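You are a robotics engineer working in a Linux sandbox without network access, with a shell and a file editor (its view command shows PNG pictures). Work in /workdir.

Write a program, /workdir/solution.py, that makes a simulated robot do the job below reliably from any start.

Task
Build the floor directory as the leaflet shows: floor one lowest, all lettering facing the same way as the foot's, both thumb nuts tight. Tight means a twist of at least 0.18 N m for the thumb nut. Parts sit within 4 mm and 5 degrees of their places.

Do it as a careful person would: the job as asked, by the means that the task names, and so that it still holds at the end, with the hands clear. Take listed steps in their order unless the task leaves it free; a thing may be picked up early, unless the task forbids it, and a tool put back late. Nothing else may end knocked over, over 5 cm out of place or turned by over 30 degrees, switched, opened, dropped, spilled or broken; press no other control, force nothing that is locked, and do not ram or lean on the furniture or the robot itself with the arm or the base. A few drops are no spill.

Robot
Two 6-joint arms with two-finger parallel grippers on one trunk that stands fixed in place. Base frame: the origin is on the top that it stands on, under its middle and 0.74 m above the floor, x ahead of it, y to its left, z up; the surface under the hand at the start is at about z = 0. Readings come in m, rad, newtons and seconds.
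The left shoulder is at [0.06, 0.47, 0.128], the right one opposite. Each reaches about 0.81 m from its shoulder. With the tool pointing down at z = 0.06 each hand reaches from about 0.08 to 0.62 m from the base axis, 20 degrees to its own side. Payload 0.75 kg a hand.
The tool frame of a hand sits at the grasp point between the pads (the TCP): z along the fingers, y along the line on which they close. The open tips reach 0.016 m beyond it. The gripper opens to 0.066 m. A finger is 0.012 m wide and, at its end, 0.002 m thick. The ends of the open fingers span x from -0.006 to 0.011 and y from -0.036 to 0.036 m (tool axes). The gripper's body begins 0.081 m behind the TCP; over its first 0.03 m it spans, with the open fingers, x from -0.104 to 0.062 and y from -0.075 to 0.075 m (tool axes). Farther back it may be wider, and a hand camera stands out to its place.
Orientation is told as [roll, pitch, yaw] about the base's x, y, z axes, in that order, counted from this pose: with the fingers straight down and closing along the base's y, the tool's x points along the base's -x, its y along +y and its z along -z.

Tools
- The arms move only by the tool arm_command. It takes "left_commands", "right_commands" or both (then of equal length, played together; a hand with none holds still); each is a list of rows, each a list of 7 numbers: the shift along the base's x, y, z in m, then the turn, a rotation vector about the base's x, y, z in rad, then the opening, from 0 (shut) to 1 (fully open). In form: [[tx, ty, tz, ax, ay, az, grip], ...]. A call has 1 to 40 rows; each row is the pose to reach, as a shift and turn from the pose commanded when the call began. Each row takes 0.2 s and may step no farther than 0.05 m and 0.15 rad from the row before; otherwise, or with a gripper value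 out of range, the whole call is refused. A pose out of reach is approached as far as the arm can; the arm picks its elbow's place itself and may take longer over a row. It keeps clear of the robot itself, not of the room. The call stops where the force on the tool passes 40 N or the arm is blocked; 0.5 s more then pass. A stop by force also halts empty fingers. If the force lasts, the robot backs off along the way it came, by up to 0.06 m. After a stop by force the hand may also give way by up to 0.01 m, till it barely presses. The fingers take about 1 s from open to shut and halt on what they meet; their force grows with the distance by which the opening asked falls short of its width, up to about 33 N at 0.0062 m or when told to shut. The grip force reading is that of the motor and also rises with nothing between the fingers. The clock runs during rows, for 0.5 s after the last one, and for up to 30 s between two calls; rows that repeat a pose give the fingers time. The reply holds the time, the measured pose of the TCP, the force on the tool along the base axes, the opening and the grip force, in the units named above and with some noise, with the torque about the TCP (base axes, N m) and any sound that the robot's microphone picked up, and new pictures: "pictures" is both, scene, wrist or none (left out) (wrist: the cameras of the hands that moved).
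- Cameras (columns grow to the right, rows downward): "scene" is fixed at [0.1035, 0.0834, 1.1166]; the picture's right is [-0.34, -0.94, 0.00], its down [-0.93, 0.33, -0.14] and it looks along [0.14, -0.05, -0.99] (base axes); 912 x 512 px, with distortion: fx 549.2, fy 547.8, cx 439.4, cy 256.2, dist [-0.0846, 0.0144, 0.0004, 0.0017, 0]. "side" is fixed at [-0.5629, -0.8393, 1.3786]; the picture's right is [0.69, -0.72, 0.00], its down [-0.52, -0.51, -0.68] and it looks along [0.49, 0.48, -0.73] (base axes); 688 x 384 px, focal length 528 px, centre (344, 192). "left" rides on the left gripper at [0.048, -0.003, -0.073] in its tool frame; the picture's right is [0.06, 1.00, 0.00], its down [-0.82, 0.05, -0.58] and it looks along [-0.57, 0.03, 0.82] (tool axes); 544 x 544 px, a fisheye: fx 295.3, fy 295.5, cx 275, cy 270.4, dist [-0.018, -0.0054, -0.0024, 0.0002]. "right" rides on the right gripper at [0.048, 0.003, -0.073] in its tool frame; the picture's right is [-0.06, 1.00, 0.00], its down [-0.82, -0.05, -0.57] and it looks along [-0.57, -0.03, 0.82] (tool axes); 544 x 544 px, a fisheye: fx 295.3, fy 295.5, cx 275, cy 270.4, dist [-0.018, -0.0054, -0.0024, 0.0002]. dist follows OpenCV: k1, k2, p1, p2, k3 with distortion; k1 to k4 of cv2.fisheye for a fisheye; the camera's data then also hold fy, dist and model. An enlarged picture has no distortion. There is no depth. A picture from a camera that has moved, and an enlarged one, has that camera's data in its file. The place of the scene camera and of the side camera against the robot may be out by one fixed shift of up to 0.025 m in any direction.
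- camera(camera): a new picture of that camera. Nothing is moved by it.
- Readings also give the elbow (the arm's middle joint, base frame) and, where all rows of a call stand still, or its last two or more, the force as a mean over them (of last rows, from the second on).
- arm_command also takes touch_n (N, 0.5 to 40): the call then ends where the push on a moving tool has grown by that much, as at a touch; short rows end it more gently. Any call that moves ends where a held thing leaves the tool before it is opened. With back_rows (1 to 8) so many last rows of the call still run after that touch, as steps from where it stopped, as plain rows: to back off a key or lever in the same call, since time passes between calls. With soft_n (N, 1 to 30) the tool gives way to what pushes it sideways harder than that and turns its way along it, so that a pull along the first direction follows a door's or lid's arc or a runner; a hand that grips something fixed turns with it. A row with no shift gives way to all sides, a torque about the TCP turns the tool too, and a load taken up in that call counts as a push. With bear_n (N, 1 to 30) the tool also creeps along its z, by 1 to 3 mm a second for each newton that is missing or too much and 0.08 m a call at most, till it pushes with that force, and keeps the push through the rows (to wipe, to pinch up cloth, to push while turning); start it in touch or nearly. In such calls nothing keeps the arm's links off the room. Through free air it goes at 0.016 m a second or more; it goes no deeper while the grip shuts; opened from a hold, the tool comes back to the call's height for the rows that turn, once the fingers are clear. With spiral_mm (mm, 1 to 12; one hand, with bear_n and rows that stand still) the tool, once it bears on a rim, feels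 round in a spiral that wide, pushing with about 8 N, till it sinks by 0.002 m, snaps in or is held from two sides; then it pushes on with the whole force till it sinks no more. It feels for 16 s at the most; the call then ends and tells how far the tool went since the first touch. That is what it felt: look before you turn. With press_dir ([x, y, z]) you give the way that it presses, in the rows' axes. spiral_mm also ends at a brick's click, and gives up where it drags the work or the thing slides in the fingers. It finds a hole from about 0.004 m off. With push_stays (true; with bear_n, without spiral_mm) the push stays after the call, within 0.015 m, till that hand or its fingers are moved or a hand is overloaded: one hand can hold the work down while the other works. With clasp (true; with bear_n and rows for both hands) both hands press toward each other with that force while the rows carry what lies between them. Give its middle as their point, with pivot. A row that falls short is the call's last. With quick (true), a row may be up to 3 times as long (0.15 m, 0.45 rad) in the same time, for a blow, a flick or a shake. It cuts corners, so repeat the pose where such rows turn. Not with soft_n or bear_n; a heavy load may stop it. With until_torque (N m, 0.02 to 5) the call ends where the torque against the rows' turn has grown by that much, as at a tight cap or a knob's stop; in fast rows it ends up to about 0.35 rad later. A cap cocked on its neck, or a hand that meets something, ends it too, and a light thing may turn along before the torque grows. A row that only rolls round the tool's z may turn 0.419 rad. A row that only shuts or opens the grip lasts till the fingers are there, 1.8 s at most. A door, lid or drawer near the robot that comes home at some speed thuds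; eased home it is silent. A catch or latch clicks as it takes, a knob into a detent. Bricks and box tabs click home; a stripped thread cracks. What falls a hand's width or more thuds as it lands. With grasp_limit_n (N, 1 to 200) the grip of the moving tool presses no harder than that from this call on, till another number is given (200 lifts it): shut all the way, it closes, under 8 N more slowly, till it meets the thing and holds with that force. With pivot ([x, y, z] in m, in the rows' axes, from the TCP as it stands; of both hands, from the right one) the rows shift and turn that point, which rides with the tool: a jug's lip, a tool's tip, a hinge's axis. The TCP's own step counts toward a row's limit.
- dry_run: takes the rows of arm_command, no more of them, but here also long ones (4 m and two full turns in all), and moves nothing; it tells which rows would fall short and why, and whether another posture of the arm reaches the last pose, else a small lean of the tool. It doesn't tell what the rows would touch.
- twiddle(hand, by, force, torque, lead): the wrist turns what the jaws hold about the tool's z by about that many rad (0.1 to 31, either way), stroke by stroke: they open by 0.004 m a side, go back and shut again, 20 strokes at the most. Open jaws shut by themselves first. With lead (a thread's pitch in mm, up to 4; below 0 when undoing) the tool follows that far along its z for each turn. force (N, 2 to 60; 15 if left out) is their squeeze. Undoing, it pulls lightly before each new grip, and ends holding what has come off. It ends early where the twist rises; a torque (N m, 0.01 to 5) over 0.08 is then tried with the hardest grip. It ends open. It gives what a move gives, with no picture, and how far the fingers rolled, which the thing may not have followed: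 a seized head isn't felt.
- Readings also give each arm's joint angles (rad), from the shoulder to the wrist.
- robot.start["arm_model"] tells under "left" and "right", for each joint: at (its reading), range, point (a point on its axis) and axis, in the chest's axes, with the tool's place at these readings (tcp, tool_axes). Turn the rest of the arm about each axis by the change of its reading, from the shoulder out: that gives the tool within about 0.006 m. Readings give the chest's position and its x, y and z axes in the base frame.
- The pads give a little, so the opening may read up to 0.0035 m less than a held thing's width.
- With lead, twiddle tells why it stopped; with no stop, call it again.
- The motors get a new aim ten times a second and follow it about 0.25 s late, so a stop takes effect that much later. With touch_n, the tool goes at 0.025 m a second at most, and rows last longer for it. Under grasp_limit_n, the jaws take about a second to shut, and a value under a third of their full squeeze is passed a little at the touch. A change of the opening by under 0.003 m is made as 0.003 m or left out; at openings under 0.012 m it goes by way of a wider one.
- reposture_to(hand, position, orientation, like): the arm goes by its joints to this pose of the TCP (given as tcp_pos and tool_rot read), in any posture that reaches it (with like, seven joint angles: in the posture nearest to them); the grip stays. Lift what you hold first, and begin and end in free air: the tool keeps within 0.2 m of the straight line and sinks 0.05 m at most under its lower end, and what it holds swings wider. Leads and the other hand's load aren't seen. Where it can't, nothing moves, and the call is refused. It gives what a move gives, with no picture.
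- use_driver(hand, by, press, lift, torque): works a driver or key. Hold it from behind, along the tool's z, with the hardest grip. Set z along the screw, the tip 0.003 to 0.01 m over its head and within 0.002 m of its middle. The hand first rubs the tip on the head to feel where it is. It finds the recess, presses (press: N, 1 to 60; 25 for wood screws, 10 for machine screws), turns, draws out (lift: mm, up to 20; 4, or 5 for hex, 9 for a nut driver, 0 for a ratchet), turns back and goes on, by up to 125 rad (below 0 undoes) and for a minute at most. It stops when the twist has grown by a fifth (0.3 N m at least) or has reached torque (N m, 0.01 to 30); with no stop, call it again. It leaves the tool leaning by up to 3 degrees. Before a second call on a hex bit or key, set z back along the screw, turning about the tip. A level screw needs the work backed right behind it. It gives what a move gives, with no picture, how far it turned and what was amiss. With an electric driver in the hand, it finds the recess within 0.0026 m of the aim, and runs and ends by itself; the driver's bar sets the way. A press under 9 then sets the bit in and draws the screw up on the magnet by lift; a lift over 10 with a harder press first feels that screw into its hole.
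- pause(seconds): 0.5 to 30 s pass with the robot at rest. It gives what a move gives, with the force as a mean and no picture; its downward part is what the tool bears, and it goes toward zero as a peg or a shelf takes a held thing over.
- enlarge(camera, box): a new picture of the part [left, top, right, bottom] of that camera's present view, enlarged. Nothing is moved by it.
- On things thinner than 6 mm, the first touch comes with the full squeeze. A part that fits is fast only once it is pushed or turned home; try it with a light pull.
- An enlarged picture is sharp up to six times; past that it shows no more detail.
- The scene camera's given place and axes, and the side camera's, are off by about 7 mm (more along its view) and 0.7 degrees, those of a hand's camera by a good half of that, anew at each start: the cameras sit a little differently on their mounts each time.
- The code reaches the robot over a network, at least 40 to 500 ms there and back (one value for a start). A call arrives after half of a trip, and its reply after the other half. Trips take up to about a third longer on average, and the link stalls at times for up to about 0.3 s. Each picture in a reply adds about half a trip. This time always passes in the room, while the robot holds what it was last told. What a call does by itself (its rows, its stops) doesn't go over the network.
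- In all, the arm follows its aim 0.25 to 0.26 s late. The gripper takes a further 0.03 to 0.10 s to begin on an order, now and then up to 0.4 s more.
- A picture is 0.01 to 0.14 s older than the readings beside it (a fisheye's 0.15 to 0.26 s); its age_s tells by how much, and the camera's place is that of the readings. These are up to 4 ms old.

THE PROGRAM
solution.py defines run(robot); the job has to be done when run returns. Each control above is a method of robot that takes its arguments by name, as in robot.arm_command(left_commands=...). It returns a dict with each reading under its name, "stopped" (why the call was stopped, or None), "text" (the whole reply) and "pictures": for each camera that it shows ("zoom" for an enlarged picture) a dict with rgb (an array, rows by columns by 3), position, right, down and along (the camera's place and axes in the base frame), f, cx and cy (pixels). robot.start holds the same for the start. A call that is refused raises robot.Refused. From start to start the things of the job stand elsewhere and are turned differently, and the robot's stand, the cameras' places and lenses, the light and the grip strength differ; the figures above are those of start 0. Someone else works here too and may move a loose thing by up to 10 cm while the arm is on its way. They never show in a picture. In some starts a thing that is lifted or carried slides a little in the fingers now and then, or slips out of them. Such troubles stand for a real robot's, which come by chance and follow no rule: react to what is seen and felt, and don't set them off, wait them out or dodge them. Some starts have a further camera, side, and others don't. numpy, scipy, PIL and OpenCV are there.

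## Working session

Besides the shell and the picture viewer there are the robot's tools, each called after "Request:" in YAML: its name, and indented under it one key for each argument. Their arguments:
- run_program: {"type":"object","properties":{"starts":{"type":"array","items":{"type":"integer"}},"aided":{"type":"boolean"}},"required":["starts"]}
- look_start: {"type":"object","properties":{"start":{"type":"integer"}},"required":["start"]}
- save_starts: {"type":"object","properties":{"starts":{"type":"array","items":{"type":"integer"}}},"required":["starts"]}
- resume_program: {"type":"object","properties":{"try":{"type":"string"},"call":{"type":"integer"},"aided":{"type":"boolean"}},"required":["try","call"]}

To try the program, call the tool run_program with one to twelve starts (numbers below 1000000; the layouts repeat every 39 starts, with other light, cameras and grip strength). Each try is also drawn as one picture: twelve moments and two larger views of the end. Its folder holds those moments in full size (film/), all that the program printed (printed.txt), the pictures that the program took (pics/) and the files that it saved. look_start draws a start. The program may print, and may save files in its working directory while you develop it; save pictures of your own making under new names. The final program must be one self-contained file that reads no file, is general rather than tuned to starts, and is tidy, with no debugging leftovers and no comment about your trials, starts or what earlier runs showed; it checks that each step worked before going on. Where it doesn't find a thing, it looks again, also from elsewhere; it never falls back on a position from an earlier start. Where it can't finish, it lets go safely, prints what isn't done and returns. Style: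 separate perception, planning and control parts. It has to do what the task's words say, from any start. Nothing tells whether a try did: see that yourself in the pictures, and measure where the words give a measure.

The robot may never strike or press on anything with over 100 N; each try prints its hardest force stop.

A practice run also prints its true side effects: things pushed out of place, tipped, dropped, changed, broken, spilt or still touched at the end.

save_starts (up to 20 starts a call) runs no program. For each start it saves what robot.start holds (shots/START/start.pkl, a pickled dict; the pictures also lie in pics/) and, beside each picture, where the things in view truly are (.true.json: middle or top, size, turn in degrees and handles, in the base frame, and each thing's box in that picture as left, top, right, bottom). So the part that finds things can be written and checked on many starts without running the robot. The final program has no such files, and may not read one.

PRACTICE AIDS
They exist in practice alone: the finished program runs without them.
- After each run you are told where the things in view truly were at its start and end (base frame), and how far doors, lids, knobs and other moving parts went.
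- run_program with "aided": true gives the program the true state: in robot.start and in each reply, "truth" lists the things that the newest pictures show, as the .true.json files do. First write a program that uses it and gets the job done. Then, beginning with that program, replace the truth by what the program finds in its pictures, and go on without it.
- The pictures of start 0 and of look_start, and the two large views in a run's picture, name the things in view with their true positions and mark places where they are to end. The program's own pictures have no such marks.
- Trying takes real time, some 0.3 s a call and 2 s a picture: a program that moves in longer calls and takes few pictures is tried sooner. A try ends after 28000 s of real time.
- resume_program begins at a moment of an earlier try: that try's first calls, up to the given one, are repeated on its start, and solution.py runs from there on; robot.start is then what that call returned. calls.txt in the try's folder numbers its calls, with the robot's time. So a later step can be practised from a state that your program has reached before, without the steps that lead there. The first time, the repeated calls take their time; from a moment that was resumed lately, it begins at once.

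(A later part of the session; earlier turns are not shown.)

```bash
cd /workdir && cat src/j_mate.py src/k_control.py src/l_crew.py
```

```text
# ======================================================================================================
# Planning: the matings
# ======================================================================================================

class Mating:
    """How a part goes to its place. A variant is one way to do it; path(variant) gives the part's poses from
    the hover to the seat in the foot's frame, and unfit(grasp) the hardship of doing it with a grasp."""

    RETREAT, LEAST = 0.05, 0.002

    def __init__(self, world, thing):
        self.world, self.thing, self.foot = world, thing, world.thing("foot")

    def built(self):
        return [thing for thing in self.world.things if thing.rides_on(self.foot)]

    def posts(self):
        return sorted((thing for thing in self.built() if thing.shape is POST), key=lambda post: post.local[0, 3])

    def anchor(self, variant):
        """The foot's frame, shifted and turned to fit the tops of the posts, which have some play."""
        tops = [apply(post.local, POST_LENGTH * EZ) for post in self.posts()]
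        (x, y, z), (dx, dy, _) = (tops[0] + tops[1]) / 2, tops[1] - tops[0]
        return self.foot.pose @ flat_pose(x, y, np.arctan2(dy, dx), z - POST_TOP)

    def tools(self, variant, grasp):
        anchor = self.anchor(variant)
        tools = [anchor @ pose @ grasp.pose for pose in self.path(variant)]
        return tools + [self.retreat(tools[-1])]

    def retreat(self, tool):
        return backed(tool, self.RETREAT)

    def options(self, hand, grasps):
        """For each grasp, the least hardship of the mating, and the variant that has it."""
        rooms = functools.lru_cache(None)(
            lambda width: Room(self.world, hand, open_gap(width), self.built(), [self.thing], alone=True))
        options = []
        for grasp in grasps:
            unfit = self.unfit(grasp)
            costs = [unfit + rooms(grasp.width).cost(self.tools(variant, grasp), self.LEAST) if unfit < np.inf else unfit
                     for variant in self.variants]
            options.append((min(costs), self.variants[int(np.argmin(costs))]))
        return options


def pivoted(pose, point, vector):
    """A pose turned by a rotation vector about a point, both given in its own frame."""
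    return pose @ small_move(np.r_[0, 0, 0, vector], point)


class PostMating(Mating):
    """A post leans so that one corner dips into the socket, is pushed into the socket's corner, and rises upright."""

    LEAN, INSET = 13 * DEG, 0.0035

    def __init__(self, world, thing, sides):
        super().__init__(world, thing)
        self.variants = [(side, np.array([u, v, 0])) for side in sides for u in (-1, 1) for v in (-1, 1)]

    def anchor(self, variant):
        return self.foot.pose

    def seat(self, variant):
        return flat_pose(variant[0] * SOCKET_X, 0, np.pi * (variant[0] > 0), SOCKET_FLOOR)

    def stage(self, variant, lean, inset, depth):
        corner = variant[1]
        upright = self.seat(variant) @ shift(*corner * (SOCKET_HALF - POST_HALF - inset) + (FOOT_TOP - SOCKET_FLOOR - depth) * EZ)
        return pivoted(upright, POST_HALF * corner, lean * np.cross(EZ, corner))

    def path(self, variant):
        return [self.stage(variant, self.LEAN, self.INSET, -0.02), self.stage(variant, 0, 0, 0.008), self.seat(variant)]

    def unfit(self, grasp):
        return 0.0 if apply(grasp.pose, PAD)[2] > 0.17 else np.inf


class SlatMating(Mating):
    """A slat is rolled so that its lower edge finds the grooves, rolled back, and lowered onto the stack."""

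    ROLL, INSET, LEAST = 33 * DEG, 0.0033, 0.003

    def __init__(self, world, thing, floor):
        super().__init__(world, thing)
        self.floor, self.variants = floor, [-1, 1]

    def seat(self, variant=None):
        return shift(z=FOOT_TOP + self.floor * SLAT_HEIGHT)

    def stage(self, side, roll, inset, depth):
        upright = shift(0, side * (GROOVE_HALF - THICKNESS / 2 - inset), POST_TOP - depth)
        return pivoted(upright, side * THICKNESS / 2 * EY, -side * roll * EX)

    def path(self, variant):
        heights = np.arange(self.seat()[2, 3], POST_TOP, 0.026)[::-1]
        return [self.stage(variant, self.ROLL, self.INSET, depth) for depth in (-0.04, 0)] + [shift(z=z) for z in heights]

    def retreat(self, tool):
        return raised(tool, POST_TOP + 0.045 - tool[2, 3])

    def unfit(self, grasp):
        pad = apply(grasp.pose, PAD)
        return (pad[0] / 0.03) ** 2 if grasp.width == THICKNESS and grasp.pose[2, 2] < 0 and abs(pad[0]) < 0.06 else np.inf


class RailMating(Mating):
    variants = [0, np.pi]

    def seat(self, variant):
        return flat_pose(0, 0, variant, POST_TOP)

    def path(self, variant):
        return [raised(self.seat(variant), 0.045), self.seat(variant)]

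    def unfit(self, grasp):
        pad = apply(grasp.pose, PAD)
        return (pad[0] / 0.04) ** 2 if grasp.pose[2, 2] < -0.7 and abs(pad[0]) < 0.07 else np.inf


class NutMating(Mating):
    def __init__(self, world, thing, sides):
        super().__init__(world, thing)
        self.variants = [(side, yaw) for side in sides for yaw in np.arange(0, 2 * np.pi, np.pi / 6)]

    def post(self, variant):
        return self.posts()[variant[0] > 0]

    def anchor(self, variant):
        top = apply(self.post(variant).local, (POST_LENGTH + 0.02) * EZ)
        return self.foot.pose @ shift(*top - (variant[0] * SOCKET_X, 0, POST_TOP + 0.02))

    def seat(self, variant):
        return flat_pose(variant[0] * SOCKET_X, 0, variant[1], POST_TOP + RAIL_THICKNESS)

    def path(self, variant):
        seat = self.seat(variant)
        return [raised(seat, 0.028), seat @ flat_pose(0, 0, 0.5, 0.012), seat @ flat_pose(0, 0, -0.5, 0.012), seat]

    def retreat(self, tool):
        return backed(tool, 0.03)

    def unfit(self, grasp):
        lean = np.arccos(-grasp.pose[2, 2].clip(-1, 1))
        return (lean / (4 * DEG)) ** 2 if lean < 18 * DEG else np.inf


class PlateMating(Mating):
    """The plate leans so that one corner dips into the rail's slot, like a post."""

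    ROLL, PITCH = 20 * DEG, 3 * DEG
    variants = [np.array([u, v, 0]) for u in (-1, 1) for v in (-1, 1)]

    def anchor(self, variant):
        rail = self.world.thing("rail").local
        return self.foot.pose @ flat_pose(*rail[:2, 3], np.arctan(rail[1, 0] / rail[0, 0]), rail[2, 3] - POST_TOP)

    def seat(self, variant=None):
        return shift(z=POST_TOP + RAIL_THICKNESS)

    def stage(self, corner, share, inset, depth):
        upright = shift(*corner * (0.001 - np.asarray(inset)) + (POST_TOP + RAIL_HEIGHT - depth) * EZ)
        lean = share * np.array([-corner[1] * self.ROLL, corner[0] * self.PITCH, 0])
        return pivoted(upright, corner * (PLATE_HALF, THICKNESS / 2, 0), lean)

    def path(self, variant):
        return [self.stage(variant, 1, 0.004, -0.02), self.seat()]

    def unfit(self, grasp):
        pad = apply(grasp.pose, PAD)
        return (pad[0] / 0.04) ** 2 if grasp.width == THICKNESS and grasp.pose[2, 2] < 0 else np.inf


# ======================================================================================================
# Control
# ======================================================================================================

class Stopped(Trouble):
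    """The robot ended a move early."""


class Arm:
    """Moves one arm along true joint angles. The commands lead each joint by its sag and its friction,
    which depend on the side toward which it last moved and are learnt from where it comes to rest."""

    PLAY = np.array([2, 4, 4, 2, 3, 3]) * 0.001

    def __init__(self, robot, world, hand):
        self.robot, self.world, self.hand = robot, world, hand
        self.limb, self.tool = world.limbs[hand], world.tools[hand]
        self.aim, self.aim_known, self.opening = read_pose(robot.start, hand), False, OPENING
        self.side, self.bias, self.reply = np.zeros(6), np.zeros((2, 6)), robot.start

    def call(self, control, **arguments):
        self.reply = getattr(self.robot, control)(**arguments)
        self.world.note(self.reply)
        if self.reply["stopped"] or control == "twiddle":
            self.aim, self.aim_known = read_pose(self.reply, self.hand), False
        return self.reply

    def regain_aim(self):
        """In free air: make the commanded pose known again."""
        if not self.aim_known:
            aim = tool_at(self.hand, self.limb.read + self.lead(self.limb.joints))
            angles = Rotation.from_matrix(aim[:3, :3] @ DOWN).as_euler("xyz")
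            try:
                self.aim, self.aim_known, before = aim, True, self.aim
                self.call("reposture_to", hand=self.hand, position=aim[:3, 3].tolist(), orientation=angles.tolist())
            except self.robot.Refused:
                self.aim, self.aim_known = before, False

    def lead(self, q):
        tool, points, _ = arm_chain(self.hand, q)
        lever = norm((tool[:3, 3] - 0.1 * tool[:3, 2] - points[1])[:2])
        back = np.array([-3, -10 - 60 * lever, -15, -2.5, -4, -4]) * 0.001 + self.bias[0]
        forth = np.array([3, 0, -1, 2.5, 4, 4]) * 0.001 + self.bias[1]
        return back + (forth - back) * (self.side + 1) / 2

    def paced(self, path, pace):
        """The path's joint angles row by row, slower at both ends."""
        dense = np.vstack([path[:1]] + [np.linspace(a, b, 2 + int(norm(b - a) / 0.05))[1:] for a, b in zip(path, path[1:])])
        tools = [tool_at(self.hand, q) for q in dense]
        steps = np.array([difference(b, a) for a, b in zip(tools, tools[1:])])
        rows = np.maximum(np.linalg.norm(steps[:, :3], axis=1) / 0.04, np.linalg.norm(steps[:, 3:], axis=1) / 0.13)
        clock = np.r_[0, np.cumsum(rows / pace + 1e-9)]
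        ticks = np.cumsum(np.r_[0.5, np.ones(max(int(np.ceil(clock[-1] - 1)), 0)), 0.5])
        return np.array([np.interp(ticks * clock[-1] / ticks[-1], clock, joint) for joint in dense.T]).T

    def follow(self, path, pace=1.0, free=True, rest=2):
        """Move from the present joint angles along these. Only moves in free air teach the leads."""
        aims, last = [], self.limb.joints
        for q in self.paced([last] + list(path), pace):
            self.side, last = np.clip(self.side + (q - last) / self.PLAY, -1, 1), q
            aims.append(tool_at(self.hand, q - self.limb.offset + self.lead(q)))
        self.send(aims + aims[-1:] * rest)
        if free and rest:
            error = np.clip(last - self.limb.joints, -0.012, 0.012)
            self.bias = np.clip(self.bias + 0.6 * error * np.maximum(np.outer((-1, 1), self.side), 0), -0.03, 0.03)

    def send(self, aims):
        rows = [self.aim]
        for aim in aims:
            last, step = rows[-1], difference(aim, rows[-1])
            count = 1 + int(max(norm(step[:3]) / 0.049, norm(step[3:]) / 0.147))
            rows += [displaced(last, step * k / count) for k in range(1, count + 1)]
        first = 1
        while first < len(rows):
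            moves = [difference(aim, self.aim) for aim in rows[first:first + 40]]
            count = next((k for k, move in enumerate(moves) if norm(move[3:]) > 2.9), len(moves))
            first, self.aim = first + count, rows[first + count - 1]
            commands = [move.tolist() + [self.opening / OPENING] for move in moves[:count]]
            if self.call("arm_command", **{self.hand + "_commands": commands})["stopped"]:
                raise Stopped(self.reply["stopped"])

    def joints_at(self, tool):
        q = joints_for(self.hand, tool @ inverse(self.tool.local), self.limb.joints)
        if q is None or (q - self.limb.offset < JOINT_LOW).any() or (q - self.limb.offset > JOINT_HIGH).any():
            raise Trouble(f"out of the {self.hand} arm's reach")
        return q

    def line(self, *tools, pace=0.5, free=True, rest=2):
        """Move the tool in straight lines through these true poses."""
        path = []
        for a, b in zip((self.tool.pose,) + tools, tools):
            count = 1 + int(norm(difference(b, a) * (1, 1, 1, 0.2, 0.2, 0.2)) / 0.01)
            path += [self.joints_at(between(a, b, k / count)) for k in range(1, count + 1)]
        self.follow(path, pace, free, rest)

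    def miss(self, tool, points):
        """How far points that ride with the tool lie from where they would at this pose of it."""
        return apply(self.tool.pose, points) - apply(tool, points)

    def settle(self, tool, points, across=0.001, height=0.002, tries=4):
        """Move to a pose until points that ride with the tool are there, in plan and in height."""
        for _ in range(tries):
            self.line(tool)
            miss = self.miss(tool, points)
            if np.linalg.norm(miss[:, :2], axis=1).max() < across and np.abs(miss[:, 2]).max() < height:
                return True
        return False

    def grip(self, opening):
        self.opening = float(np.clip(opening, 0, OPENING))
        self.send([self.aim])


# ======================================================================================================
# Control: skills of the two arms and their cameras
# ======================================================================================================

IN_FINGERS = spread((1.5, 0.2, 1.5), (2, 1.5, 0.7))
SLIDE = spread((2, 0.05, 2), (0.7, 1.5, 0.2))


def corners_of(thing):
    return np.vstack([apply(thing.pose @ pose, half * BOX_CORNERS) for pose, half in thing.shape.blocks])


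class Crew:
    """Travels, looks, picks up, hands over and lets go."""

    def __init__(self, robot):
        self.world = World(robot.start)
        self.eyes = Eyes(robot, self.world)
        self.survey = Survey(self.world, self.eyes)
        self.arms = {hand: Arm(robot, self.world, hand) for hand in HANDS}
        self.widths = {}

    def travel(self, hand, goal, opening=None, ask=True):
        """Move to joint angles by a free way; the other arm makes room if need be and ask allows it."""
        arm, world = self.arms[hand], self.world
        arm.regain_aim()
        gap = max(arm.limb.gap, opening or 0)
        for last_chance in (not ask, True):
            room = Room(world, hand, gap)
            crowded = room.clearance(goal) < min(0.02, Room(world, hand, gap, alone=True).clearance(goal) - 0.001)
            route = None if crowded and not last_chance else Route(room, arm.limb.joints, goal).find()
            if route or last_chance:
                break
            self.park(other_hand(hand), ask=False)
        if not route:
            raise Trouble(f"no free way for the {hand} arm")
        arm.opening = arm.opening if opening is None else opening
        arm.follow(route[1:])

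    def go(self, hand, tool, opening=None, ask=True):
        goal = posture(hand, tool)
        self.travel(hand, self.arms[hand].joints_at(tool) if goal is None else goal, opening, ask)

    def park(self, hand, ask=True):
        self.go(hand, parking_pose(hand), ask=ask)

    def watch(self, hand, points, distance, wish, keep_off=()):
        """Bring an empty hand's camera to where it shows the points; False if there is no such place."""
        joints = viewpoint(self.world, self.eyes, hand, points, distance, wish, keep_off)
        if joints is not None:
            self.travel(hand, joints, OPENING, ask=False)
        return joints is not None

    def look(self, camera, things, points=None):
        """Take a picture and fit these things in turn; tells for each what Eyes.sight does."""
        view = self.eyes.picture(camera, points)
        return [self.eyes.sight(view, thing) for thing in things]

    def holder_of(self, thing):
        return next((hand for hand in HANDS if self.world.load(hand) is thing), None)

    def held(self, hand):
        return Grasp(inverse(self.world.load(hand).local), self.widths[hand], 0.0)

    def close_on(self, hand, thing, grasp, ask=True):
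        """Approach a thing by sight and shut the fingers on it."""
        arm, support = self.arms[hand], thing.parent if thing.parent in self.world.things else None
        self.go(hand, backed(thing.pose @ grasp.pose, Transfer.HOVER), open_gap(grasp.width), ask)
        for distance in (0.02, 0.0):
            view = self.eyes.picture(hand)
            if support:
                self.eyes.sight(view, support, loaded=True)
            if self.eyes.sight(view, thing) is False:
                raise Lost(thing)
            arm.line(backed(thing.pose @ grasp.pose, distance), pace=0.4)
        arm.settle(thing.pose @ grasp.pose, [PAD], across=0.0015, height=0.002, tries=2)
        arm.grip(0)
        if not grasp.width - 0.0045 < arm.limb.gap < grasp.width + 0.0015:
            self.let_go(hand, grasp.width)
            raise Lost(thing)
        # The fingers centre the thing and square it up; along their faces it stays where it was seen.
        slip = difference(inverse(arm.tool.pose) @ thing.pose @ grasp.pose, np.eye(4)) * (1, 0, 1, 0, 1, 0)
        thing.attach(arm.tool, small_move(slip) @ inverse(grasp.pose), IN_FINGERS, pivot=grasp.pose @ shift(*PAD))
        self.widths[hand] = grasp.width

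    def let_go(self, hand, width, retreat=None):
        arm = self.arms[hand]
        arm.grip(open_gap(width))
        arm.line(backed(arm.tool.pose, 0.05) if retreat is None else retreat, rest=0)

    def pick(self, hand, thing, grasp):
        self.close_on(hand, thing, grasp)
        arm = self.arms[hand]
        arm.line(raised(arm.tool.pose, Transfer.LIFT), pace=0.3)
        self.look(hand, [thing])

    def hand_over(self, giver, thing, grasp, pose):
        width = self.widths[giver]
        self.go(giver, pose @ inverse(thing.local))
        thing.loosen(SLIDE)
        self.close_on(other_hand(giver), thing, grasp, ask=False)
        self.let_go(giver, width)

    def set_down(self, hand, thing, pose):
        arm = self.arms[hand]
        self.go(hand, raised(pose, Transfer.LIFT) @ inverse(thing.local))
        thing.loosen(SLIDE)
        self.look(hand, [thing])
        arm.settle(raised(pose, 0.006) @ inverse(thing.local), [PAD], across=0.003, height=0.001, tries=2)
        arm.line(raised(pose, -0.001) @ inverse(thing.local), pace=0.15, free=False)
        thing.attach(None, flat_pose(*thing.pose[:2, 3], yaw_of(thing.pose)), spread((2.5, 2.5, 0.4), (0.1, 0.1, 3)))
        self.let_go(hand, self.widths[hand])

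    def bring(self, thing, mating):
        """Get a thing into a hand that can mate it; gives the hand and the variant of the mating."""
        transfer = Transfer(self.world, thing, mating)
        for _ in range(6):
            hand = self.holder_of(thing)
            if hand is None:
                hand, grasp = transfer.pick()
                self.pick(hand, thing, grasp)
            held = self.held(hand)
            cost, variant = mating.options(hand, [held])[0]
            if cost < np.inf and cost <= transfer.change_cost(hand, held) + 3:
                return hand, variant
            spot = transfer.relay(hand, held) if thing.shape is NUT and held.pose[2, 2] < -0.6 else None
            meeting = transfer.handover(hand, held) if spot is None else None
            if spot is not None:
                self.set_down(hand, thing, spot)
            elif meeting:
                self.hand_over(hand, thing, *meeting)
            elif cost < np.inf:
                return hand, variant
            else:
                break
        raise Trouble(f"no fit grasp on the {thing.name}")
```

```bash
cd /workdir && cat src/m_fitter.py src/n_job.py dev/hooks.py
```

```text
# ======================================================================================================
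# Control: carrying out the matings
# ======================================================================================================

class Fitter:
    """One hand takes its load through a mating while the other one's camera watches."""

    def __init__(self, crew, mating):
        self.crew, self.world, self.mating, self.thing, self.foot = crew, crew.world, mating, mating.thing, mating.foot
        self.hand, self.variant = crew.bring(self.thing, mating)
        self.arm, self.watcher = crew.arms[self.hand], other_hand(self.hand)

    def tool_for(self, pose):
        return self.mating.anchor(self.variant) @ pose @ inverse(self.thing.local)

    def place(self):
        """The load's pose in the foot's frame."""
        return inverse(self.mating.anchor(self.variant)) @ self.thing.pose

    def prepare(self, sights, distance, wish):
        """Go to the hover and post the watcher. Sights are the points, in the foot's frame, that it has to see."""
        self.crew.go(self.hand, self.tool_for(self.mating.path(self.variant)[0]))
        self.thing.loosen(SLIDE)
        self.sights, tools = sights, self.mating.tools(self.variant, self.crew.held(self.hand))
        keep_off = [q for q in (posture(self.hand, tool) for tool in tools) if q is not None]
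        if not self.crew.watch(self.watcher, apply(self.foot.pose, sights), distance, wish, keep_off):
            self.crew.park(self.watcher, ask=False)
            self.watcher = "scene"

    def measure(self, others, margin=0.02):
        """Both cameras find the load and the other things that matter."""
        box = (self.sights[:, None] + margin * BOX_CORNERS).reshape(-1, 3)
        found = [self.crew.look(camera, others + [self.thing], points)[-1]
                 for camera, points in ((self.hand, None), (self.watcher, apply(self.foot.pose, box)))]
        if True not in found:
            raise Lost(self.thing)

    def hover(self, pose, points, across=0.001, height=0.001):
        """Come to rest in free air with these points of the load in their places."""
        return self.arm.settle(self.tool_for(pose), apply(self.thing.local, points), across, height)

    def slide(self, *poses, pace=0.12):
        """Move in touch with the work; gives by how much the load stays above the last pose."""
        self.arm.line(*[self.tool_for(pose) for pose in poses], pace=pace, free=False, rest=1)
        return self.place()[2, 3] - poses[-1][2, 3]

    def release(self, doubt):
        self.thing.attach(self.foot, inverse(self.foot.pose) @ self.mating.anchor(self.variant) @ self.mating.seat(self.variant), doubt)
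        self.crew.let_go(self.hand, self.crew.widths[self.hand], self.mating.retreat(self.arm.tool.pose))


def spots(centres, half):
    return (np.array(centres, float)[:, None] + BOX_CORNERS * half).reshape(-1, 3)


def fit_post(crew, post, sides):
    mating = PostMating(crew.world, post, sides)
    fitter = Fitter(crew, mating)
    stage, seat = functools.partial(mating.stage, fitter.variant), mating.seat(fitter.variant)
    corner, lean = [POST_HALF * fitter.variant[1]], mating.LEAN
    fitter.prepare(spots([(seat[0, 3], 0, FOOT_TOP + 0.006)], (0.0125, 0.0125, 0.005)), 0.2, dipping(35))
    fitter.measure([mating.foot], 0.04)
    fitter.hover(stage(lean, mating.INSET, -0.005), corner, 0.002, 0.002)
    fitter.measure([mating.foot], 0.03)
    fitter.slide(stage(lean, mating.INSET, 0.005))
    fitter.slide(stage(lean, -0.007, 0.0065))
    if fitter.slide(stage(0.6 * lean, -0.009, 0.0065), stage(0.3 * lean, -0.01, 0.009), stage(0, -0.01, 0.015)) > 0.009:
        fitter.slide(stage(0, 0, -0.02), pace=0.3)
        raise Trouble("the post did not go into its socket")
    fitter.slide(stage(0, -0.002, 0.021), raised(seat, -0.001))
    fitter.release(spread((0.4, 0.4, 0.3), (0.3, 0.3, 1)))
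    return fitter


def fit_slat(crew, slat, floor):
    mating = SlatMating(crew.world, slat, floor)
    fitter = Fitter(crew, mating)
    stage, roll, posts = functools.partial(mating.stage, fitter.variant), mating.ROLL, mating.posts()
    ends = along_x((-SLAT_HALF, SLAT_HALF), 0, 0)
    fitter.prepare(spots(along_x((-0.095, 0.095), 0, POST_TOP + 0.02), (0.002, 0.012, 0.015)), 0.22,
                   looking(mating.foot.pose[:3, 1] - 0.5 * EZ))
    for post in posts:
        post.loosen(spread((0.2, 0.2, 0), (0.15, 0.15, 0.3)))
    fitter.measure(posts)
    fitter.hover(stage(roll, mating.INSET, -0.026), ends, 0.001, 0.002)
    fitter.measure(posts)
    fitter.hover(stage(roll, mating.INSET, -0.024), ends, 0.0012, 0.002)
    fitter.slide(stage(roll, mating.INSET, 0.004))
    fitter.slide(stage(roll, -0.002, 0.005))
    fitter.slide(stage(0.6 * roll, -0.003, 0.006), stage(0.25 * roll, -0.003, 0.009), stage(0, -0.002, 0.014), shift(z=POST_TOP - 0.02))
    slat.loosen(spread(1.5, (3, 3, 1)))
    fitter.measure(posts)
    fitter.slide(raised(mating.seat(), -0.001), pace=0.3)
    fitter.release(spread((0.8, 0.5, 0.5), (1, 0.2, 0.2)))
    return fitter


def fit_rail(crew, rail):
    mating = RailMating(crew.world, rail)
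    fitter = Fitter(crew, mating)
    seat, posts, holes = mating.seat(fitter.variant), mating.posts(), along_x((-SOCKET_X, SOCKET_X), 0, 0)
    fitter.prepare(spots(along_x((-SOCKET_X, SOCKET_X), 0, POST_TOP + 0.015), (0.012, 0.012, 0.01)), 0.22,
                   looking(mating.foot.pose[:3, 1] - 0.4 * EZ))
    for post in posts:
        post.loosen(spread((0.2, 0.2, 0), (0.15, 0.15, 0.3)))
    fitter.measure(posts, 0.03)
    fitter.hover(raised(seat, 0.028), holes, 0.001, 0.002)
    fitter.measure(posts, 0.03)
    fitter.hover(raised(seat, 0.025), holes, 0.001, 0.002)
    fitter.slide(raised(seat, 0.012))
    rail.loosen(spread(1.5, (3, 3, 1)))
    fitter.measure(posts)
    fitter.slide(raised(seat, -0.001))
    fitter.release(spread((0.8, 0.8, 0.3), (0.5, 0.2, 0.3)))
    return fitter


def fit_nut(crew, nut, sides):
    mating = NutMating(crew.world, nut, sides)
    fitter = Fitter(crew, mating)
    seat, near = mating.seat(fitter.variant), [crew.world.thing("rail"), mating.post(fitter.variant)]
    tip = STUD_TIP - POST_LENGTH - RAIL_THICKNESS
    fitter.prepare(spots([seat[:3, 3] + 0.018 * EZ], (0.006, 0.006, 0.012)), 0.15, dipping(15))
    fitter.measure(near, 0.03)
    fitter.hover(raised(seat, tip + 0.005), [np.zeros(3)], 0.001, 0.002)
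    fitter.measure(near, 0.03)
    fitter.hover(raised(seat, tip + 0.002), [np.zeros(3)], 0.0007, 0.002)
    fitter.slide(raised(seat, tip - 0.004))
    return fitter


def fit_plate(crew, plate):
    mating = PlateMating(crew.world, plate)
    fitter = Fitter(crew, mating)
    stage, rail = functools.partial(mating.stage, fitter.variant), [crew.world.thing("rail")]
    ends = along_x((-PLATE_HALF, PLATE_HALF), 0, 0)
    fitter.prepare(spots(along_x((-0.07, 0.07), 0, POST_TOP + 0.03), (0.002, 0.006, 0.008)), 0.2,
                   looking(mating.foot.pose[:3, 1] - 0.7 * EZ))
    fitter.measure(rail, 0.04)
    fitter.hover(stage(1, 0.0035, -0.005), ends, 0.0015, 0.002)
    fitter.measure(rail, 0.04)
    fitter.slide(stage(1, 0.0035, 0.004))
    fitter.slide(stage(1, -0.002, 0.005))
    fitter.slide(stage(0.5, -0.002, 0.006), stage(0, -0.001, 0.009), raised(mating.seat(), -0.001))
    plate.loosen(spread(1.5, (3, 3, 1)))
    fitter.measure(rail, 0.04)
    fitter.release(spread((0.8, 0.8, 0.3), (4, 0.2, 0.3)))
    return fitter


# ======================================================================================================
# The job
# ======================================================================================================

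# Views of the table for the left hand, mirrored for the right: point, bearing, elevation and distance.
SURVEY_VIEWS = [((0.31, 0.03), -52, 63, 0.42), ((0.30, 0.27), -29, 69, 0.40), ((0.42, 0.30), -10, 60, 0.42),
                ((0.14, 0.14), -75, 65, 0.40), ((0.42, 0.05), -35, 55, 0.45), ((0.25, 0.42), 20, 80, 0.42)]


class Job:
    def __init__(self, robot):
        self.crew = Crew(robot)
        self.world, self.done, self.sockets, self.studs = self.crew.world, [], [-1, 1], [-1, 1]

    def get_ready(self):
        crew = self.crew
        for hand, arm in crew.arms.items():
            arm.regain_aim()
            arm.follow([arm.limb.joints + (0, -0.25, 0, 0, 0.25, 0), posture(hand, parking_pose(hand))])
            for opening in (0.02, OPENING):
                arm.grip(opening)
                arm.send([arm.aim] * 2)
                crew.eyes.sight_fingers(crew.eyes.picture(hand))
        for first in range(0, len(SURVEY_VIEWS), 2):
            for hand, side in zip(HANDS, (1, -1)):
                for (x, y), bearing, elevation, distance in SURVEY_VIEWS[first:first + 2]:
                    crew.go(hand, viewing_pose(hand, np.array([x, side * y, 0]), side * bearing * DEG, elevation * DEG, distance), ask=False)
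                    crew.survey.study(crew.eyes.picture(hand))
            crew.survey.study(crew.eyes.picture("scene"))
            if not crew.survey.missing():
                break
        if crew.survey.missing():
            raise Trouble("not found: " + ", ".join(crew.survey.missing()))
        self.inspect()

    def inspect(self):
        """Close looks at the lettering and at the posts' grooves."""
        crew, world = self.crew, self.world
        for name, wish, distance in (("foot", 0.9, 0.28), ("rack", 1.4, 0.3), ("holder", 2.0, 0.2)):
            thing = world.thing(name)
            hand = HANDS[int(thing.pose[1, 3] < (-0.05 if name == "foot" else 0))]
            points = corners_of(thing)
            points = points[points[:, 2] > 0.1] if name == "holder" else points
            crew.watch(hand, points + 0.001 * EZ, distance, looking(thing.pose[:3, 1] - wish * EZ))
            view = crew.eyes.picture(hand, points)
            crew.eyes.sight(view, thing, loaded=True)
            if name == "holder":
                crew.survey.find_grooves(view)

    def post(self, name):
        fitter = fit_post(self.crew, self.world.thing(name), self.sockets)
        self.crew.look(fitter.watcher, [fitter.foot, fitter.thing])
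        self.sockets.remove(fitter.variant[0])

    def slat(self, name):
        fitter = fit_slat(self.crew, self.world.thing(name), FLOOR_COLOURS.index(name))
        self.crew.look(fitter.watcher, [fitter.foot, fitter.thing])

    def rail(self, name):
        fitter = fit_rail(self.crew, self.world.thing(name))
        self.crew.look(fitter.watcher, [fitter.foot, fitter.thing])

    def nut(self, name):
        fitter = fit_nut(self.crew, self.world.thing(name), self.studs)
        self.studs.remove(fitter.variant[0])

    def plate(self, name):
        fitter = fit_plate(self.crew, self.world.thing(name))
        self.crew.look(fitter.watcher, [fitter.foot, fitter.thing])

    def steps(self):
        kinds = [(self.post, ("first post", "second post")), (self.slat, FLOOR_COLOURS), (self.rail, ("rail",)),
                 (self.nut, ("first nut", "second nut")), (self.plate, ("plate",))]
        return [("survey", self.get_ready)] + [(name, functools.partial(step, name)) for step, names in kinds for name in names]

    def work(self):
        for name, step in self.steps():
            if name not in self.done:
                step()
                self.done.append(name)


def run(robot):
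    Job(robot).work()


# ---- development hooks (not part of the final program) ----
import pickle,time,glob,io,os,sys,traceback
_SH={n:v for n,v in list(globals().items()) if isinstance(v,Shape)}
_G=globals(); _T0=time.time(); _LOG=open('log.txt','w',buffering=1); np.set_printoptions(precision=1,suppress=True,linewidth=220)
class _Rob:
    def __init__(s,r,n=0): s.r=r; s.start=r.start; s.Refused=r.Refused; s.n=n; s.t=r.start['time_s']; s.last=r.start; s.truth=None
    def __getattr__(s,n):
        def f(**k):
            try: r=getattr(s.r,n)(**k)
            except s.Refused as e: s.n+=1; log('REFUSED',n,e); raise
            s.n+=1; s.t=r.get('time_s',s.t); s.last=r
            if r.get('truth'): s.truth=r['truth']
            if r.get('stopped') or n=='twiddle': log('STOP' if r.get('stopped') else 'CALL',n,r.get('stopped'),r['text'][:300].replace('\n',' | ') if n!='arm_command' else '')
            for l in r['text'].split('\n'):
                if any(w in l.lower() for w in ('sound','heard','thud','click','note')): log('TEXT',l[:200])
            return r
        return f
def log(*a): print(f'{ROB.n:4d} {ROB.t:6.1f}',*a,file=_LOG)
class _P(pickle.Pickler):
    def persistent_id(s,o):
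        if isinstance(o,_Rob): return 'ROB'
        if isinstance(o,Shape):
            for n,v in _SH.items():
                if v is o: return n
        if isinstance(o,type) and _G.get(o.__name__) is o and o.__module__==Shape.__module__: return o.__name__
class _U(pickle.Unpickler):
    def persistent_load(s,n): return ROB if n=='ROB' else _G[n]
def _vstate(s): return {k:v for k,v in s.__dict__.items() if k not in ('tone','logs')}
View.__getstate__=_vstate
def checkpoint(tag):
    for a in JOB.crew.arms.values(): a.reply={k:v for k,v in a.reply.items() if k!='pictures'}
    c=JOB.crew.survey.card; JOB.crew.survey.card=None if 'survey' in JOB.done else c
    _P(open(f'ck_{ROB.n:04d}_{ROB.t:.1f}.pkl','wb')).dump(JOB); JOB.crew.survey.card=c; log('CHECKPOINT',tag,f'real {time.time()-_T0:.0f}')
def _canvas(view): return (255*(view.rgb[...,::-1]/255)**.75).astype(np.uint8)
def _dots(im,px,color):
    for u in px: cv2.circle(im,(int(u[0]*16),int(u[1]*16)),11,color,-1,cv2.LINE_AA,4)
_fit=Eyes.fit
def _fit2(s,view,body,*a,**k):
    f=_fit(s,view,body,*a,**k)
    if not hasattr(view,'im'): view.im=_canvas(view); view.n=ROB.n
    if f.count: _dots(view.im,Fit.outline(view,f.shape,f.pose,f.hidden,7)[1],(0,255,0) if f.match>.6 else (0,0,255))
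    cv2.imwrite(f'o_{view.n:04d}.jpg',view.im,[1,88]); m=f.root@f.x
    log(f'  fit {view.camera:5s} {body.name:11s} n={f.count:3d} m={f.match:.2f} |x|={norm(f.x):.1f}',m[:3]*1e3,m[3:]/DEG)
    return f
Eyes.fit=_fit2
def _wrap(cls,name,before=None,after=None):
    old=getattr(cls,name)
    def f(s,*a,**k):
        if before: before(s,*a,**k)
        r=old(s,*a,**k)
        if after: after(s,r,*a,**k)
        return r
    setattr(cls,name,f)
def _gs(g): return f'pad{apply(g.pose,PAD)*1e3} z{g.pose[:3,2].round(2).tolist()} x{g.pose[:3,0].round(1).tolist()}'
def _place(T): return f'{T[:3,3]*1e3} {turn_vector(T)/DEG}'
def _force(a): return np.array(a.reply.get(a.hand+'_ft_force',(0,0,0)))
_wrap(Crew,'close_on',lambda s,h,t,g,**k:log('CLOSE_ON',h,t.name,_gs(g)),lambda s,r,h,t,g,**k:log(' held',_gs(s.held(h)),'gap',round(s.arms[h].limb.gap*1e3,1)))
_wrap(Crew,'travel',None,lambda s,r,h,q,*a,**k:log(' travel',h,s.arms[h].tool.pose[:3,3]*1e3,'err',difference(tool_at(h,q),s.arms[h].tool.pose)[:3]*1e3))
_wrap(Crew,'bring',None,lambda s,r,*a:(log('BROUGHT',r),checkpoint('brought')))
_wrap(Fitter,'measure',None,lambda s,r,*a,**k:log(' measured',_place(s.place()),'sd',(lambda J:np.sqrt(np.diag(J@s.world.belief.cov@J.T)))(s.world.belief.relation(s.thing,s.foot))*1e3,_gs(s.crew.held(s.hand))))
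_wrap(Fitter,'hover',None,lambda s,r,p,pts,*a,**k:log(' hover',r,(apply(s.place(),pts)-apply(p,pts)).ravel()*1e3,'F',_force(s.arm)))
def _slid(s,r,*p,**k):
    d=difference(s.place(),p[-1]); log(' slide',d[:3]*1e3,d[3:]/DEG,'F',_force(s.arm))
    if SNAP and s.thing.shape is not POST: s.crew.eyes.robot.enlarge(camera=s.watcher,box=s.crew.eyes._box(s.watcher,apply(s.foot.pose,(s.sights[:,None]+.02*BOX_CORNERS).reshape(-1,3))) or [40,40,500,500])
_wrap(Fitter,'slide',None,_slid)
_steps=Job.steps
def _steps2(s):
    for name,step in _steps(s):
        if name in s.done: continue
        log('STEP',name); yield name,step
        checkpoint('after '+name); print(name,ROB.n,round(ROB.t),end='; ')
        if name==UNTIL: return
Job.steps=_steps2
SNAP=False; UNTIL=None
def run(robot):
    global ROB,JOB
    ROB=_Rob(robot); t=robot.start['time_s']
    if t>0:
        start=os.path.basename(os.getcwd()).split('_')[1]
        F=sorted(glob.glob(f'/workdir/runs/*_{start}*/ck_*.pkl'),key=lambda f:(round(abs(float(f.split('_')[-1][:-4])-t),1),[-ord(c) for c in f]))
        ROB.n=int(F[0].split('_')[-2]); JOB=_U(open(F[0],'rb')).load(); log('RESUMED',F[0],t)
    else: JOB=Job(ROB)
    try: JOB.work()
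    except Exception as e:
        log(traceback.format_exc()); print('FAILED',repr(e))
    log('END',f'real {time.time()-_T0:.0f}')
```

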